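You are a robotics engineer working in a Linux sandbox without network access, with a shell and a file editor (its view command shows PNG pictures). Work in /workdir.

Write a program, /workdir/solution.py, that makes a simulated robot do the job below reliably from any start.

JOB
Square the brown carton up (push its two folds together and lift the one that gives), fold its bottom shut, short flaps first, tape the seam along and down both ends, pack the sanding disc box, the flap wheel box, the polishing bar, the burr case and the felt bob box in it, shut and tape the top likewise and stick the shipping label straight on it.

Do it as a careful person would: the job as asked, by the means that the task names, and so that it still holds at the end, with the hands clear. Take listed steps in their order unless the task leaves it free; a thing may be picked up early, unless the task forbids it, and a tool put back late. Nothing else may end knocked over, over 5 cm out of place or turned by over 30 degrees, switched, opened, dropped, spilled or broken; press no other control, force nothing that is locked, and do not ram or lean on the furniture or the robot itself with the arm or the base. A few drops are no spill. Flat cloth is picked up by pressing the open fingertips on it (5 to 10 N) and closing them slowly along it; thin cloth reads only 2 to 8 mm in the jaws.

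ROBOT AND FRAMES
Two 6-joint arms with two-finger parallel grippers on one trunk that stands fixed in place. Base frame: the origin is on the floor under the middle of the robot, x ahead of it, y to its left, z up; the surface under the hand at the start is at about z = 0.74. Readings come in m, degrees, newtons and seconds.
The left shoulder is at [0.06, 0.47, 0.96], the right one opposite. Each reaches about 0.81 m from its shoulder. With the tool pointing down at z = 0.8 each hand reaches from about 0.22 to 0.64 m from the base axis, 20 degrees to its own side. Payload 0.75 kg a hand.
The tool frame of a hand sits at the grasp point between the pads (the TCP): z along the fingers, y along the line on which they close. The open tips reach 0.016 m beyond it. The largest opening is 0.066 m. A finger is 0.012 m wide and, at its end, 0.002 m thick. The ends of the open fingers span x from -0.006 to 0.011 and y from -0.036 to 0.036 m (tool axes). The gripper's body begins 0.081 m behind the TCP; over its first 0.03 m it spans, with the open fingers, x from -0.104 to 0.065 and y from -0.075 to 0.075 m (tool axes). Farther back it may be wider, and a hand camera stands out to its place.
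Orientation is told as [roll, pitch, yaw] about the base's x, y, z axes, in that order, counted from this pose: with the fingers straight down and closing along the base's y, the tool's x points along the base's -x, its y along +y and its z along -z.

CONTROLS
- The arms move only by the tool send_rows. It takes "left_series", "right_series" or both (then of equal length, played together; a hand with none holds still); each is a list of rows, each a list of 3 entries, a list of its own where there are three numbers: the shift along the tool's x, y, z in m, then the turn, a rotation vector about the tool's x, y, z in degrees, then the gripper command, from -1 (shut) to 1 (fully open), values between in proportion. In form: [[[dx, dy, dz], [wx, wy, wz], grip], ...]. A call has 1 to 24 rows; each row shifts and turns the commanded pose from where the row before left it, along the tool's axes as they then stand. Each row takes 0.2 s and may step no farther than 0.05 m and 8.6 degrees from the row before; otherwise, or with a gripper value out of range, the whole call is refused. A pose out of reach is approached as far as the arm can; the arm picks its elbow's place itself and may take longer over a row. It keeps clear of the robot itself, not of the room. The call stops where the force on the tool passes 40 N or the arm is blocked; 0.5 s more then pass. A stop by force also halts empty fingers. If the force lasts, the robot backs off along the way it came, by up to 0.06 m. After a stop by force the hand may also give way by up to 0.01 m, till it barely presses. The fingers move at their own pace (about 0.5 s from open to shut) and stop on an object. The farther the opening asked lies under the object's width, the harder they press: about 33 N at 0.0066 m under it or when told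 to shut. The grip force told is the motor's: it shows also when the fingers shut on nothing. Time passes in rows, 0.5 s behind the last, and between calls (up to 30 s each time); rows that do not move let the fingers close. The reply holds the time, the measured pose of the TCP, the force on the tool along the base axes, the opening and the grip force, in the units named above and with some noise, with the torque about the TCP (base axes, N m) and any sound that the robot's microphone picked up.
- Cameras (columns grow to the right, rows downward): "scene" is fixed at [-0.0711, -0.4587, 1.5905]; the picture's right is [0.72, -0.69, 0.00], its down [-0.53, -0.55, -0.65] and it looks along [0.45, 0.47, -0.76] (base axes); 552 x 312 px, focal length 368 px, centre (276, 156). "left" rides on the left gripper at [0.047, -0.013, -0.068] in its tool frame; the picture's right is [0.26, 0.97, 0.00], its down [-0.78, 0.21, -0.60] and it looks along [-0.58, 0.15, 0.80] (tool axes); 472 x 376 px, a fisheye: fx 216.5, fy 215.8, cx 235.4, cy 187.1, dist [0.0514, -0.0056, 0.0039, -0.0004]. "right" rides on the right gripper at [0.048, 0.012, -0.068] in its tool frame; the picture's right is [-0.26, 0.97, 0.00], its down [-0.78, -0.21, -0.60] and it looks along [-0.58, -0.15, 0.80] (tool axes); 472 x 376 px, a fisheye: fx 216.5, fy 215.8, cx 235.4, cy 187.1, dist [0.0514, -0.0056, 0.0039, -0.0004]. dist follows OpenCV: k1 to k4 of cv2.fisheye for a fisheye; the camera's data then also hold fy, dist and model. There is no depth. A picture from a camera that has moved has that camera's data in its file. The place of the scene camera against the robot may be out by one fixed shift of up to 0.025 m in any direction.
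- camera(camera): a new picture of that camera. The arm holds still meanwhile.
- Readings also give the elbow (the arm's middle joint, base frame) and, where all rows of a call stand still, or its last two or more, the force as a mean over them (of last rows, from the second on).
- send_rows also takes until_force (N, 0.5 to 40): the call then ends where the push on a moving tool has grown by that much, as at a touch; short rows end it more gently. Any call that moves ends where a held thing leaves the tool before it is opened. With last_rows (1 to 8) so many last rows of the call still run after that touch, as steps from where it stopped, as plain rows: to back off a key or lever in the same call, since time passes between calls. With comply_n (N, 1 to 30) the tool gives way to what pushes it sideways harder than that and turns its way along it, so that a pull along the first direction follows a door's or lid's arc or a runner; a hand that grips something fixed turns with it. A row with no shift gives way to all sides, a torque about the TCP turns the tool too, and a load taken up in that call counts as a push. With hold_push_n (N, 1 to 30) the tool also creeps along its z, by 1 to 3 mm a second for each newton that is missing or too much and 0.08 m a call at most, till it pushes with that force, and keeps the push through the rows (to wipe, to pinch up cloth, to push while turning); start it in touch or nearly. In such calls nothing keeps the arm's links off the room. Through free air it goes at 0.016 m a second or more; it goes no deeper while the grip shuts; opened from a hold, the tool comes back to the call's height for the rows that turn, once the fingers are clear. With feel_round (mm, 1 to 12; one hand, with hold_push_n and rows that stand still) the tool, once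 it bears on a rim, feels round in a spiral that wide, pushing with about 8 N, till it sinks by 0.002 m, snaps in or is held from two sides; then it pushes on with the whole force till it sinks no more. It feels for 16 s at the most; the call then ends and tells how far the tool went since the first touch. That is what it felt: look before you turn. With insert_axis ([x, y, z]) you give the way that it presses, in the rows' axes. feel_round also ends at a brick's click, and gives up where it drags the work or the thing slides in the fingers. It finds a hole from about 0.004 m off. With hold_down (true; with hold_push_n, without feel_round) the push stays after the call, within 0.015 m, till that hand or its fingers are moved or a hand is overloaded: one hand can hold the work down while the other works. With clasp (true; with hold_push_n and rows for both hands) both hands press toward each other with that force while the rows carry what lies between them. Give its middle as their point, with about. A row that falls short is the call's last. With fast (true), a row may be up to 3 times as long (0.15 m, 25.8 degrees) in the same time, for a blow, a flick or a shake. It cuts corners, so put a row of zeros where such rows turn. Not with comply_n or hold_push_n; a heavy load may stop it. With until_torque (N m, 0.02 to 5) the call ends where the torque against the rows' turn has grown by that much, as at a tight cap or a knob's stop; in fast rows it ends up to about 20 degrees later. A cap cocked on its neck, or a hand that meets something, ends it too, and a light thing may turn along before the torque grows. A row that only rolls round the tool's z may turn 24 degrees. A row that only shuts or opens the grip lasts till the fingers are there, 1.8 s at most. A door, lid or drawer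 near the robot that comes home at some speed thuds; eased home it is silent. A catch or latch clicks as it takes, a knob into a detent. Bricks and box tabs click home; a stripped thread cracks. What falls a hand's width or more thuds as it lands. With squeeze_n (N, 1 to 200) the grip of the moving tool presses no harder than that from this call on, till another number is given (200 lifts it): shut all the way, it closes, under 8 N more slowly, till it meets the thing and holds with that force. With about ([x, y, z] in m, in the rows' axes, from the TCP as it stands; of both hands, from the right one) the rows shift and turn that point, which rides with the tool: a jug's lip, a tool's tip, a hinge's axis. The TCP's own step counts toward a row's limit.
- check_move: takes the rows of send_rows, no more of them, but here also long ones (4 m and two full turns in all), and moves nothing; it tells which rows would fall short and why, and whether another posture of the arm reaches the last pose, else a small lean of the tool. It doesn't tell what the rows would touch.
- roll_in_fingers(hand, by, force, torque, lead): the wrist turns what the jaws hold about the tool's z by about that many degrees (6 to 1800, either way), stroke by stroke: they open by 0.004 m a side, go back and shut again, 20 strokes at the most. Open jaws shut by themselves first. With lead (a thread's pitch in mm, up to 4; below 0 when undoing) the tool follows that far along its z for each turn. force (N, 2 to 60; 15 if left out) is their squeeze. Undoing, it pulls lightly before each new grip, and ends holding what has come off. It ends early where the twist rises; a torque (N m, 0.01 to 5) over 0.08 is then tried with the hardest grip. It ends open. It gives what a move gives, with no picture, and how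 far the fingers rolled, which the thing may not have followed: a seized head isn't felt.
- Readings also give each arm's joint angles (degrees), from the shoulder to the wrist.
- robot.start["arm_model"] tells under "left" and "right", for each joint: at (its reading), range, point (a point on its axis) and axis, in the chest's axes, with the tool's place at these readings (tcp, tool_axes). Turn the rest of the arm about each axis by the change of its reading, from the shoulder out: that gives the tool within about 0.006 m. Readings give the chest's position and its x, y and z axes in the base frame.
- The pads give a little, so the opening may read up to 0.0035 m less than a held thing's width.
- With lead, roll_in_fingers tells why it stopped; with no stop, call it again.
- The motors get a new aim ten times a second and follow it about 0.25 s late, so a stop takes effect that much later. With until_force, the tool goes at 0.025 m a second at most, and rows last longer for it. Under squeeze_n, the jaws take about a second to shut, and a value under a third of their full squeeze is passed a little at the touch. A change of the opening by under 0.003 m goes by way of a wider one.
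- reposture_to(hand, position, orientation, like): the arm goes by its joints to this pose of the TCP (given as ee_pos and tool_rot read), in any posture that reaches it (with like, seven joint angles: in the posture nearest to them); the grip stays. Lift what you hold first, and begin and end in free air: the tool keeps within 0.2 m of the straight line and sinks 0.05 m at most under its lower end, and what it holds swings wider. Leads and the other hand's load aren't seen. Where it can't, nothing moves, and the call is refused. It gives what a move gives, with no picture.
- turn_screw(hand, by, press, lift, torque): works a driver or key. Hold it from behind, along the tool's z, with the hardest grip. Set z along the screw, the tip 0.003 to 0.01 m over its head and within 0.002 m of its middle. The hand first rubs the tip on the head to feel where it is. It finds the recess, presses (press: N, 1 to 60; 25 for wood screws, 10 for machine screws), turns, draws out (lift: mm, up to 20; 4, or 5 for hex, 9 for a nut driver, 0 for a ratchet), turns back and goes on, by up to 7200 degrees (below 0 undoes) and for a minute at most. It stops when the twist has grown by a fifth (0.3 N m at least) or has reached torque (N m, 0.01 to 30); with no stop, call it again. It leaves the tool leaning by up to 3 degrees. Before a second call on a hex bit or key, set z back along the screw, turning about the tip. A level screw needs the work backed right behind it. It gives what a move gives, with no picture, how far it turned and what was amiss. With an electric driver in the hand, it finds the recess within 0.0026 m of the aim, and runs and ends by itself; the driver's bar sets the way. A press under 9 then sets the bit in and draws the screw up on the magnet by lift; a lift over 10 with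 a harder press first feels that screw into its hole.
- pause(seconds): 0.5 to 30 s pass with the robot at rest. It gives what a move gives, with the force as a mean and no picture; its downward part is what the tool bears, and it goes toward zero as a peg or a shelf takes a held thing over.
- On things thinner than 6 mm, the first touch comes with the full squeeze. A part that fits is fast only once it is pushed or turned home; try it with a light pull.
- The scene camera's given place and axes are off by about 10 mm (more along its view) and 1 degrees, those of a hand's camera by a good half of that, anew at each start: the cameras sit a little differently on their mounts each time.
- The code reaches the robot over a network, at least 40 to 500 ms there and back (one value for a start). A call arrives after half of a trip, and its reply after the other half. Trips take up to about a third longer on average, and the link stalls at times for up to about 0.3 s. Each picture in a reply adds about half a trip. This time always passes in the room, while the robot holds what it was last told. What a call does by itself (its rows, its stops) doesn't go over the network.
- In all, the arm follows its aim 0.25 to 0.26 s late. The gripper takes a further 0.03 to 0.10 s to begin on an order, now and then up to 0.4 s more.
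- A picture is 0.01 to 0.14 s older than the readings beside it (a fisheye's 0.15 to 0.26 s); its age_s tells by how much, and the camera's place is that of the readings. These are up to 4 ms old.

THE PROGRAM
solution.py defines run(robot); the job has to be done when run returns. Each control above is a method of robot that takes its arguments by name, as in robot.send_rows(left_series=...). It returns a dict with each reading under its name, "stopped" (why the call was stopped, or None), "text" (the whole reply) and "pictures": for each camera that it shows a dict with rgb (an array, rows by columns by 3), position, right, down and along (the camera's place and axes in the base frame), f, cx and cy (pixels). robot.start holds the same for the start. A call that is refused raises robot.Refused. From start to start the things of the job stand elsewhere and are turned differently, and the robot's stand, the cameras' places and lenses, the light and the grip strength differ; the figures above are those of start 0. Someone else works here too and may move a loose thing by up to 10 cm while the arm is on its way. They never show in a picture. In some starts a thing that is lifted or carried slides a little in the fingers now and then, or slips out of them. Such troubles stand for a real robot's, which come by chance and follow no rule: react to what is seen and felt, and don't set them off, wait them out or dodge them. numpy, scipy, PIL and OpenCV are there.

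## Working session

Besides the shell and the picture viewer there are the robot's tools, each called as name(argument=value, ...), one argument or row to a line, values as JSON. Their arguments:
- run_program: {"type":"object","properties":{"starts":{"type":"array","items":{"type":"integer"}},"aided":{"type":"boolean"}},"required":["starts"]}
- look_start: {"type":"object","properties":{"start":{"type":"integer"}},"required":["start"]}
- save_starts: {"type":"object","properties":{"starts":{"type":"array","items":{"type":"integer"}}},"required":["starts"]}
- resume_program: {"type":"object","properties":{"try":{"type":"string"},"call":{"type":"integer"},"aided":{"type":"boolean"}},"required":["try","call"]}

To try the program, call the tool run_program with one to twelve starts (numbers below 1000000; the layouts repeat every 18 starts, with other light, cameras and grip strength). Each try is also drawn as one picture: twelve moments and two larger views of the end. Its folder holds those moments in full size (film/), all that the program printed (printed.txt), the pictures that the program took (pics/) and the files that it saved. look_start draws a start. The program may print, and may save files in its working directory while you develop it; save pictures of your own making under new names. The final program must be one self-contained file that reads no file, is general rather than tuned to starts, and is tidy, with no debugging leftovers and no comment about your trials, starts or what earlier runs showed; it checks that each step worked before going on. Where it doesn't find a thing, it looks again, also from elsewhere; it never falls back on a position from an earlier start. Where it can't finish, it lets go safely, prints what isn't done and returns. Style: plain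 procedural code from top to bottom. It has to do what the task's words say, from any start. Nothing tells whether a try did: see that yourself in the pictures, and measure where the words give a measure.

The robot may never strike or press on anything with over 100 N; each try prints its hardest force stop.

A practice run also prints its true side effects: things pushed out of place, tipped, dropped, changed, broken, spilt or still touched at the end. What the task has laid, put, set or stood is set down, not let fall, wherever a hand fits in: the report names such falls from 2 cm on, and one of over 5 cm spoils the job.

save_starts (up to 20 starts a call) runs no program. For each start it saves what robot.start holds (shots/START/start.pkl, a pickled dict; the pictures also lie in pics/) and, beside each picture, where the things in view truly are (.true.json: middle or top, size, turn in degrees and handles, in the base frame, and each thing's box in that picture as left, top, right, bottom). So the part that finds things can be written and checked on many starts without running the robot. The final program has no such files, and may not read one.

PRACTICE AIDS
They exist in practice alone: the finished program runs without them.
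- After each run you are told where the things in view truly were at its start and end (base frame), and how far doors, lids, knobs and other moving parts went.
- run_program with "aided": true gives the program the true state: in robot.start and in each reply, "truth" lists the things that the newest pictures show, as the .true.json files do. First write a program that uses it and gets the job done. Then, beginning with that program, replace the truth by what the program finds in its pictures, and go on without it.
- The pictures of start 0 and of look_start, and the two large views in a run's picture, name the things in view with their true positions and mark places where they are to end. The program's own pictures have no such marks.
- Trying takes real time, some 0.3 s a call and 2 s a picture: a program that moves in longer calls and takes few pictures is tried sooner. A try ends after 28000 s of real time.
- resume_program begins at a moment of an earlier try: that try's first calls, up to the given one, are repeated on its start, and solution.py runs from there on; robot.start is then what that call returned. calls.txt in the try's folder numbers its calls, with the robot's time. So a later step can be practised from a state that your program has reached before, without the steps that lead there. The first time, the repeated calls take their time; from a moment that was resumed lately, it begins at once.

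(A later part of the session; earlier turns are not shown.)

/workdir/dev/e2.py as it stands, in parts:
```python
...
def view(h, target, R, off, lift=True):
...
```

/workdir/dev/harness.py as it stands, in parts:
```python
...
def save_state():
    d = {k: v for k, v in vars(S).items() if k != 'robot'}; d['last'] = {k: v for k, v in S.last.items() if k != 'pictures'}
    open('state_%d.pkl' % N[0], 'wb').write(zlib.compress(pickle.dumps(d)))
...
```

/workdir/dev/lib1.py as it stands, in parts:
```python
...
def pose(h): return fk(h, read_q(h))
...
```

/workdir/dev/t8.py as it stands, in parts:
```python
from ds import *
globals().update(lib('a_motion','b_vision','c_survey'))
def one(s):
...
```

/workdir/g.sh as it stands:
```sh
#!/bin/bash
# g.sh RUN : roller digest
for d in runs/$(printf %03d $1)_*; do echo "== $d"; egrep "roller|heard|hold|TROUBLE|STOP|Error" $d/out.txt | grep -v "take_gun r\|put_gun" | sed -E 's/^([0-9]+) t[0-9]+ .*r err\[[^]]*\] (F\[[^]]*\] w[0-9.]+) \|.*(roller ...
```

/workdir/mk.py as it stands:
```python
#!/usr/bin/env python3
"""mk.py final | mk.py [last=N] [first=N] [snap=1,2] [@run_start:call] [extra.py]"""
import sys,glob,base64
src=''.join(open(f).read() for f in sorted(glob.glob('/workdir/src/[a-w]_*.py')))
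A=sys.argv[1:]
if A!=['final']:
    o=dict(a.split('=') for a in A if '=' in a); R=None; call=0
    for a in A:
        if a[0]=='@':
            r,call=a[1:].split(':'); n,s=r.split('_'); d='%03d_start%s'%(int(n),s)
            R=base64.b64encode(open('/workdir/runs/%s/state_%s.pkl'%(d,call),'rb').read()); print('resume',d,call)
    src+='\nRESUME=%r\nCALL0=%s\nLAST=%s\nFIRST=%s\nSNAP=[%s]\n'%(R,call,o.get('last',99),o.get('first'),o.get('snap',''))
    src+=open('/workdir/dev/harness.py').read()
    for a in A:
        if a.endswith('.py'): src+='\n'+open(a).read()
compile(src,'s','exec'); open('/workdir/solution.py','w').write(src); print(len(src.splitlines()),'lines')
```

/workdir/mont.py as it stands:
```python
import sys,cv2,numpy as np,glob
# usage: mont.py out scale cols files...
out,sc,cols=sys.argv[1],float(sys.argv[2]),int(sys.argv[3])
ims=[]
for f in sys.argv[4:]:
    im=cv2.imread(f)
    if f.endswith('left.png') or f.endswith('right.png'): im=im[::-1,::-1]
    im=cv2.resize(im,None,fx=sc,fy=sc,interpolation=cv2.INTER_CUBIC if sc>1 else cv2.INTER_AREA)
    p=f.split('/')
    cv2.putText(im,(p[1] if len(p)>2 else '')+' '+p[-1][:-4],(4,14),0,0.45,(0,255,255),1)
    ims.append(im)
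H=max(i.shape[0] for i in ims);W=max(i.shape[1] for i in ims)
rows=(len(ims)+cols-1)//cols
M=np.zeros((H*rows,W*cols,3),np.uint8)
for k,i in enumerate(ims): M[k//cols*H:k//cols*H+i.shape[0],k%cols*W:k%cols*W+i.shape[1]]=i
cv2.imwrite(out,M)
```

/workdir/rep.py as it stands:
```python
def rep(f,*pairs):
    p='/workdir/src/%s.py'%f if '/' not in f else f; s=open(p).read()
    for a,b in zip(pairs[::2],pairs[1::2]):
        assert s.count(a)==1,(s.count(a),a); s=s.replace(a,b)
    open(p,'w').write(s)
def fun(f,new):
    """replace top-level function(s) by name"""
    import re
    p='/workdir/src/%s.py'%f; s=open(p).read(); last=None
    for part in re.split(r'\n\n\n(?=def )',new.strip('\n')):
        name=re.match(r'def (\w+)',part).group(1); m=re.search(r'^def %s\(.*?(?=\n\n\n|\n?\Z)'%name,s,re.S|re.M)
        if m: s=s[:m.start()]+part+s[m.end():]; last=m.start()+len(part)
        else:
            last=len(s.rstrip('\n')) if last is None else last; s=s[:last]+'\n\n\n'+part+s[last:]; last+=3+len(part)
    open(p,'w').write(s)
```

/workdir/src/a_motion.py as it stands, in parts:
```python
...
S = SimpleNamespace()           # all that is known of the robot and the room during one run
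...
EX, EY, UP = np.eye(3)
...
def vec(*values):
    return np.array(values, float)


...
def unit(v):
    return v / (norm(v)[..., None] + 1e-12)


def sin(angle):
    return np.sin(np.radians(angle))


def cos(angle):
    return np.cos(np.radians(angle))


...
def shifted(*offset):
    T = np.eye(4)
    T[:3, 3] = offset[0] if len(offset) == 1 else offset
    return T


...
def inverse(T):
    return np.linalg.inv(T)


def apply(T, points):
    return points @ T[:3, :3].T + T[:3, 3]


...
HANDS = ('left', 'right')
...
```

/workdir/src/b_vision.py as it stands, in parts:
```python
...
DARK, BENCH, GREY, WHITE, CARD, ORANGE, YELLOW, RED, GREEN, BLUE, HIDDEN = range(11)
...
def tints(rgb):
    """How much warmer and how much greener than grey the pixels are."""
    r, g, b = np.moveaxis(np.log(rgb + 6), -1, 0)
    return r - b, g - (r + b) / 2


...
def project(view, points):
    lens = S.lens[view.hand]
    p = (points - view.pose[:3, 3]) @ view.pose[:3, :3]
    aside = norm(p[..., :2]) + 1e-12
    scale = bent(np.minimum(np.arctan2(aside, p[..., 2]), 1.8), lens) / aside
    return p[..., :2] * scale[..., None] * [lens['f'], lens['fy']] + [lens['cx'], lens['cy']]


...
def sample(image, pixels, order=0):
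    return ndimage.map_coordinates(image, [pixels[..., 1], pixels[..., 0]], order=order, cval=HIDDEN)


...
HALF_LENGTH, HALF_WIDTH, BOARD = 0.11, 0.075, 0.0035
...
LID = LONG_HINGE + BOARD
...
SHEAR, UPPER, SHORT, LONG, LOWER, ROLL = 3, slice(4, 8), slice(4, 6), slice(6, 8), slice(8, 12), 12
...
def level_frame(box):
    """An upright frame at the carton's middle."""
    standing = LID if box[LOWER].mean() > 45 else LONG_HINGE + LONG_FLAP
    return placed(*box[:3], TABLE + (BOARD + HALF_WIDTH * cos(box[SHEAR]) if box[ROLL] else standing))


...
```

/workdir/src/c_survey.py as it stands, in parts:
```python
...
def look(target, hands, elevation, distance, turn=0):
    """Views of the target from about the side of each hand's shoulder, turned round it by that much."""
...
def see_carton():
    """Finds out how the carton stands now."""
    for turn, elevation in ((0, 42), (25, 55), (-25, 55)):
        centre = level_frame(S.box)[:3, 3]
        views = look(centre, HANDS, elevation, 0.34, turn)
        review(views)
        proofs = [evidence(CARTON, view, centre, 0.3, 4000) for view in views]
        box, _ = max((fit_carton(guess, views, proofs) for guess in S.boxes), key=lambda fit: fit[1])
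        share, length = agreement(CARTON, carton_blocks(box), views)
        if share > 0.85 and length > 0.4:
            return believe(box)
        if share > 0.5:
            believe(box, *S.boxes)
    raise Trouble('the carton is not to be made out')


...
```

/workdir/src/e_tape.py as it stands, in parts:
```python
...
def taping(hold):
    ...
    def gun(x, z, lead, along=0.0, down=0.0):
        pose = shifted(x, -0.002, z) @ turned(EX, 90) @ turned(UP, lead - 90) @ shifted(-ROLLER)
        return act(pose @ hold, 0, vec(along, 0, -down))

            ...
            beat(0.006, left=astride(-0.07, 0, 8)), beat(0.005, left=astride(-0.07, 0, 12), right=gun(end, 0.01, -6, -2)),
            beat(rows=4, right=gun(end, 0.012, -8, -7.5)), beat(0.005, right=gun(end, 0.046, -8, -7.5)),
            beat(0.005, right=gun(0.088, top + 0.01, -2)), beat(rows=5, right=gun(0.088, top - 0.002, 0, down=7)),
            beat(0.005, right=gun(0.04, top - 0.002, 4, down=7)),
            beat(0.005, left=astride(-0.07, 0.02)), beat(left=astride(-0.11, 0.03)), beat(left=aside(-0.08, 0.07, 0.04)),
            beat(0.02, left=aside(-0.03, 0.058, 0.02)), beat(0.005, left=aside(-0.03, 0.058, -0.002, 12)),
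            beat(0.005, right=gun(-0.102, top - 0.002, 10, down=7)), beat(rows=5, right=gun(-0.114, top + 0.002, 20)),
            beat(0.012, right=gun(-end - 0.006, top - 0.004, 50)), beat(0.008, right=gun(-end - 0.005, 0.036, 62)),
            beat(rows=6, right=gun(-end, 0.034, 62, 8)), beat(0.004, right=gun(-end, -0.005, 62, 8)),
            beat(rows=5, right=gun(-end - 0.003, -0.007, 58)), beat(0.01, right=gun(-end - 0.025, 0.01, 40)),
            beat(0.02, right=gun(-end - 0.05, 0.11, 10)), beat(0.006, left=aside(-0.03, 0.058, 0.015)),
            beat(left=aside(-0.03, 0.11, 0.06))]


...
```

```bash
cd /workdir; ./g.sh 51 | tail -n +12 | sed -E 's/ c\[[^]]*\]//'; python mont.py view/a.png 0.8 4 $(ls runs/051_start0/pics/*.png | tail -4)
```

```text
185 t546 heard rip
185 roller[87 3 63] meas[86 -2 66] aim[85 2 99] lead -5 tilt 0 droop+1.0 pry+0.7 M[-0. -0.2 -0.1] F[9 6 0] w21.7
186 roller[91 1 70] meas[89 -5 74] aim[86 -2 106] lead -1 tilt 0 droop+1.4 pry+0.7 M[-0.1 0.1 -0.1] F[9 4 -2] w21.7
187 roller[91 -1 62] meas[89 -6 65] aim[90 -10 72] lead 1 tilt 0 droop+0.9 pry+0.7 M[-0. -0.3 -0.4] F[6 2 10] w21.7
188 t551 heard rip
188 roller[78 -4 62] meas[78 -8 65] aim[73 -10 71] lead 3 tilt 0 droop+0.9 pry+0.4 M[-0.1 -0.1 -0.2] F[6 4 9] w21.7
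189 roller[61 -5 63] meas[62 -8 66] aim[57 -10 71] lead 4 tilt 0 droop+0.4 pry+0.0 M[-0. -0.2 -0.1] F[6 2 9] w21.7
190 t555 heard rip
190 roller[45 -5 63] meas[45 -9 66] aim[40 -10 70] lead 5 tilt 0 droop+0.8 pry+0.2 M[-0.1 -0.1 -0.1] F[4 1 9] w21.7
196 t565 heard rip
196 roller[22 -6 62] meas[22 -9 65] aim[16 -11 70] lead 6 tilt 0 droop+0.6 pry+0.4 M[-0.1 -0.2 -0.1] F[5 3 10] w21.7
197 t567 heard rip
197 roller[0 -5 62] meas[-2 -8 67] aim[-8 -11 69] lead 8 tilt 0 droop+0.5 pry+0.6 M[-0. -0.2 -0. ] F[4 2 10] w21.7
198 t569 heard rip
198 roller[-25 -4 62] meas[-25 -9 66] aim[-31 -11 69] lead 8 tilt 0 droop+1.0 pry+0.4 M[-0.1 -0.3 0. ] F[4 3 10] w21.7
199 t571 heard rip
199 roller[-50 -5 63] meas[-50 -8 66] aim[-55 -12 68] lead 9 tilt 0 droop+0.6 pry+0.3 M[-0. 0.1 0.1] F[3 1 7] w21.7
200 t573 heard rip
200 roller[-71 -6 62] meas[-72 -9 67] aim[-79 -13 64] lead 10 tilt 0 droop+0.5 pry+0.5 M[-0. 0.1 0.1] F[2 1 6] w21.7
201 t575 heard rip
201 roller[-89 -6 62] meas[-91 -6 67] aim[-103 -11 53] lead 12 tilt 1 droop-0.4 pry+0.6 M[-0.1 0.1 0.4] F[0 -5 8] w21.7
202 roller[-100 -3 62] meas[-102 -5 67] aim[-108 -6 65] lead 16 tilt 1 droop+0.4 pry+0.6 M[-0. 0.2 0.2] F[0 -4 4] w21.7
203 roller[-110 -6 60] meas[-113 -8 64] aim[-112 -2 78] lead 21 tilt 1 droop+0.1 pry+1.1 M[-0. 0.2 -0.3] F[-1 -6 -6] w21.7
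204 roller[-115 -7 56] meas[-116 -8 61] aim[-113 -2 73] lead 26 tilt 1 droop-0.2 pry+0.3 M[-0. 0.1 -0.3] F[-1 -5 -6] w21.7
205 roller[-118 -7 52] meas[-121 -8 55] aim[-115 -2 70] lead 32 tilt 1 droop-0.0 pry+0.9 M[-0. 0.1 -0.5] F[-1 -4 -5] w21.7
206 roller[-120 -6 49] meas[-123 -8 54] aim[-118 -2 70] lead 38 tilt 1 droop+0.4 pry+0.6 M[-0. 0.1 -0.4] F[0 -6 -6] w21.7
207 roller[-120 -5 51] meas[-124 -7 56] aim[-122 -2 71] lead 45 tilt 1 droop+0.3 pry+0.6 M[-0.1 0.1 -0.4] F[1 -7 -6] w21.7
208 roller[-127 -7 52] meas[-130 -7 57] aim[-128 -2 75] lead 50 tilt 2 droop+0.0 pry+0.3 M[-0. 0.1 -0.5] F[1 -7 -6] w21.7
209 roller[-124 -6 44] meas[-128 -8 49] aim[-125 -5 63] lead 55 tilt 2 droop+0.2 pry+0.6 M[-0.1 0.1 -0.4] F[0 -4 -3] w21.7
210 roller[-121 -7 37] meas[-125 -8 42] aim[-126 -3 57] lead 59 tilt 2 droop+0.3 pry+0.8 M[-0.1 0.2 -0.4] F[1 -7 -4] w21.7
211 roller[-123 -6 32] meas[-127 -6 36] aim[-128 -2 51] lead 63 tilt 2 droop-0.1 pry+0.6 M[-0. 0.1 -0.4] F[1 -6 -4] w21.7
212 t591 heard rip
212 roller[-122 -8 22] meas[-117 -7 36] aim[-97 -4 74] lead 60 tilt 2 droop-0.3 pry-3.3 M[0. 0.1 -1.2] F[-7 11 -5] w22.3
213 t593 heard rip
213 roller[-121 -7 0] meas[-114 -9 18] aim[-96 -6 35] lead 59 tilt 2 droop+0.4 pry-4.4 M[0. -0.2 -1.1] F[-6 4 -1] w22.6
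214 roller[-120 -10 -20] meas[-115 -9 -2] aim[-96 -6 15] lead 59 tilt 2 droop-0.4 pry-4.5 M[0.1 -0.2 -1.1] F[-7 4 -2] w22.6
215 roller[-129 -6 -26] meas[-121 -9 -9] aim[-125 -1 21] lead 54 tilt 2 droop+0.7 pry-4.8 M[0.1 -0. -0.2] F[-1 8 -6] w22.9
216 roller[-140 -8 -20] meas[-130 -9 -5] aim[-130 -1 25] lead 48 tilt 1 droop+0.2 pry-4.4 M[0.1 -0. -0.2] F[-1 8 -5] w22.9
217 roller[-149 -8 -16] meas[-138 -10 -1] aim[-137 -2 31] lead 42 tilt 2 droop+0.4 pry-4.9 M[0.1 -0.1 -0.2] F[-1 7 -6] w22.9
218 roller[-159 -7 -6] meas[-147 -9 7] aim[-146 -2 38] lead 36 tilt 1 droop+0.2 pry-4.7 M[0.1 -0. -0.2] F[-1 8 -4] w22.9
219 roller[-165 -6 12] meas[-150 -9 24] aim[-152 2 59] lead 30 tilt 1 droop+0.5 pry-5.1 M[0.1 -0.1 -0.2] F[0 1 -6] w22.9
220 roller[-168 -3 31] meas[-155 -8 42] aim[-156 1 77] lead 24 tilt 1 droop+1.5 pry-4.3 M[0.1 -0.1 -0.1] F[-1 2 -6] w22.6
221 roller[-178 -3 54] meas[-163 -8 62] aim[-161 0 97] lead 18 tilt 0 droop+1.4 pry-4.5 M[0.1 -0.1 -0.1] F[0 2 -5] w22.9
222 t606 heard snap
222 roller[-182 -3 77] meas[-168 -8 84] aim[-166 -3 119] lead 12 tilt 0 droop+1.4 pry-4.2 M[-0. 0.2 -0.2] F[1 2 -6] w22.6
223 roller[-188 -2 104] meas[-174 -8 109] aim[-173 -4 143] lead 6 tilt 0 droop+1.5 pry-3.9 M[0. 0.1 -0.1] F[0 2 -6] w22.6
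```

View /workdir/view/a.png

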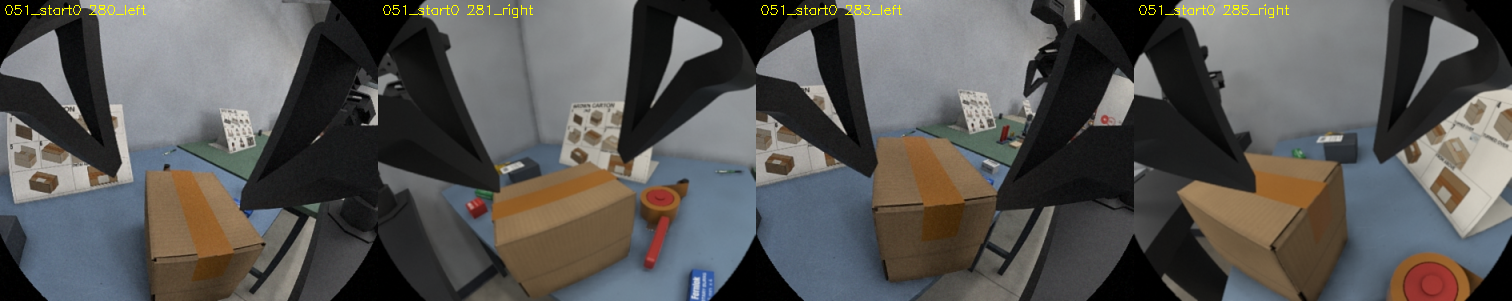

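```bash
cd /workdir; cat > /tmp/e.py <<'EOF'
from rep import *
fun('e_tape','''def tape_contrast(view, spot, normal):
    """How much more orange the carton is on both sides of the seam at this spot than farther out."""
    T = level_frame(S.box)
    across = vec(sin(S.box[SHEAR]), cos(S.box[SHEAR]), 0)
    pixels = project(view, apply(T, spot + vec(-0.009, 0.009, -0.056, -0.046, 0.046, 0.056)[:, None] * across))
    on_card = np.isin(sample(view.kind, pixels), [CARD, ORANGE])
    if not on_card[:2].all() or on_card.sum() < 4 or unit(apply(inverse(T), view.pose[:3, 3]) - spot) @ normal < 0.15:
        return 0
    warm = tints(np.stack([sample(view.rgb[..., c], pixels[on_card], 1) for c in range(3)], -1))[0]
    return warm[:2].min() - np.median(warm[2:])


def is_taped():
    """Whether both long flaps lie flat, with tape all along the seam and down both ends."""
    if S.box[LONG].min() < 78:
        return False
    spots = [(vec(x, 0, LID), UP) for x in np.linspace(-0.09, 0.09, 7)]
    spots += [(vec(side * (HALF_LENGTH + BOARD), 0, z), side * EX) for side in (-1, 1) for z in (0.018, 0.032)]
    views = S.views
    for turn in (60, 75, 35, None):
        spots = [spot for spot in spots if max(tape_contrast(view, *spot) for view in views) < 0.12]
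        if not spots or turn is None:
            return not spots
        spot = spots[-1][0]
        hand = HANDS[int(spot[0] > 0)]
        views = look(apply(level_frame(S.box), spot), [hand], 42, 0.22, turn - 60 * (hand == 'left'))
''')
rep('c_survey',"views = look(centre, HANDS, elevation, 0.34, turn)","views = S.views = look(centre, HANDS, elevation, 0.34, turn)")
rep('dev/harness.py',"if k != 'robot'}","if k not in ('robot', 'views')}")
rep('e_tape',"gun(-end, -0.005, 62, 8)","gun(-end, 0.004, 62, 8)","gun(-end - 0.003, -0.007, 58)","gun(-end - 0.003, 0.004, 58)","gun(-end - 0.025, 0.01, 40)","gun(-end - 0.025, 0.02, 40)","shifted(x, -0.002, z)","shifted(x, -0.001, z)")
EOF
python /tmp/e.py; python dev/rv.py "
for r in ('48_0','48_2','48_5','49_0','51_0'):
    load(r,999); print(r)
    spots = [(vec(x, 0, LID), UP) for x in np.linspace(-0.09, 0.09, 7)]+[(vec(side * (HALF_LENGTH + BOARD), 0, z), side * EX) for side in (-1, 1) for z in (0.018, 0.032)]
    for c in cams('look')[-4:]:
        v=view_at(c); print(vec(*[tape_contrast(v,*s) for s in spots]).round(2))
"; ls runs/051_start0; ./mk.py @51_0:$(ls runs/051_start0 | grep state | sed 's/[^0-9]//g' | sort -n | tail -1) first=6 snap=6,7,8,9,10,11,12
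```

```text
48_0
[ 0.    0.    0.01  0.02 -0.04 -0.04 -0.01  0.    0.    0.    0.  ]
[ 0.    0.    0.    0.    0.    0.01 -0.06  0.    0.    0.    0.  ]
[ 0.   0.  -0.1  0.   0.   0.   0.   0.   0.   0.   0. ]
[0. 0. 0. 0. 0. 0. 0. 0. 0. 0. 0.]
48_2
[0.   0.   0.   0.   0.   0.   0.01 0.   0.   0.   0.  ]
[ 0.   -0.01 -0.02  0.01 -0.01 -0.01  0.    0.    0.    0.    0.  ]
[0. 0. 0. 0. 0. 0. 0. 0. 0. 0. 0.]
[ 0.    0.    0.02 -0.01  0.    0.    0.    0.    0.    0.    0.  ]
48_5
[ 0.  0.  0. -0.  0.  0.  0.  0.  0.  0.  0.]
[0. 0. 0. 0. 0. 0. 0. 0. 0. 0. 0.]
[0. 0. 0. 0. 0. 0. 0. 0. 0. 0. 0.]
[0. 0. 0. 0. 0. 0. 0. 0. 0. 0. 0.]
49_0
[-0.01 -0.02 -0.02  0.67  0.65  0.63  0.62  0.    0.    0.    0.  ]
[-0.03 -0.01 -0.02  0.63  0.61  0.52  0.55 -0.03 -0.    0.    0.  ]
[0. 0. 0. 0. 0. 0. 0. 0. 0. 0. 0.]
[ 0.    0.    0.    0.    0.    0.   -0.06  0.    0.   -0.01 -0.02]
51_0
[0.65 0.67 0.66 0.65 0.63 0.62 0.58 0.   0.   0.   0.  ]
[0.55 0.58 0.64 0.58 0.55 0.54 0.53 0.81 0.79 0.   0.  ]
[0. 0. 0. 0. 0. 0. 0. 0. 0. 0. 0.]
[ 0.    0.    0.    0.    0.    0.   -0.05  0.    0.   -0.   -0.02]
calls.txt
film
film.png
log.pkl
out.txt
pics
printed.txt
solution.py
state_175.pkl
state_236.pkl
resume 051_start0 236
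1878 lines
```

```bash
cd /workdir && ls && wc -l src/*.py dev/*.py
```

```text
b.py
c.sh
crop.py
dev
dry.py
g.sh
last.sh
mk.py
mont.py
o.sh
pics
rep.py
runs
s.sh
shots
solution.py
src
src_v0
start0
view
   531 src/a_motion.py
   299 src/b_vision.py
   310 src/c_survey.py
   286 src/d_carton.py
   162 src/e_tape.py
    99 src/f_pack.py
    93 src/g_label.py
    14 dev/a1.py
    11 dev/a10.py
    68 dev/a2.py
    37 dev/a3.py
    36 dev/a4.py
    14 dev/a5.py
    25 dev/a6.py
    22 dev/a7.py
    14 dev/a8.py
    12 dev/a9.py
    28 dev/ds.py
    23 dev/e1.py
    16 dev/e10.py
     9 dev/e11.py
    66 dev/e12.py
    66 dev/e13.py
    59 dev/e14.py
    10 dev/e15.py
     7 dev/e16.py
    24 dev/e17.py
    21 dev/e18.py
    28 dev/e19.py
    42 dev/e2.py
    25 dev/e20.py
    17 dev/e21.py
    26 dev/e3.py
    23 dev/e4.py
    18 dev/e5.py
    35 dev/e6.py
    10 dev/e7.py
    22 dev/e8.py
    56 dev/e9.py
    14 dev/explain.py
    92 dev/harness.py
    16 dev/lay.py
    17 dev/lg.py
    68 dev/lib0.py
   150 dev/lib1.py
   134 dev/lib2.py
    11 dev/map.py
    20 dev/mklay.py
    55 dev/mock.py
    16 dev/mock0.py
     7 dev/plot.py
    29 dev/rv.py
    23 dev/s1.py
    18 dev/t1.py
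    17 dev/t10.py
    11 dev/t11.py
    10 dev/t12.py
     9 dev/t13.py
    12 dev/t14.py
    12 dev/t2.py
    27 dev/t3.py
    36 dev/t4.py
    29 dev/t5.py
    18 dev/t6.py
    31 dev/t7.py
    14 dev/t8.py
    14 dev/t9.py
    22 dev/vis0.py
    23 dev/x1.py
     9 dev/x2.py
    12 dev/x3.py
    45 dev/x_data.py
  3685 total
```

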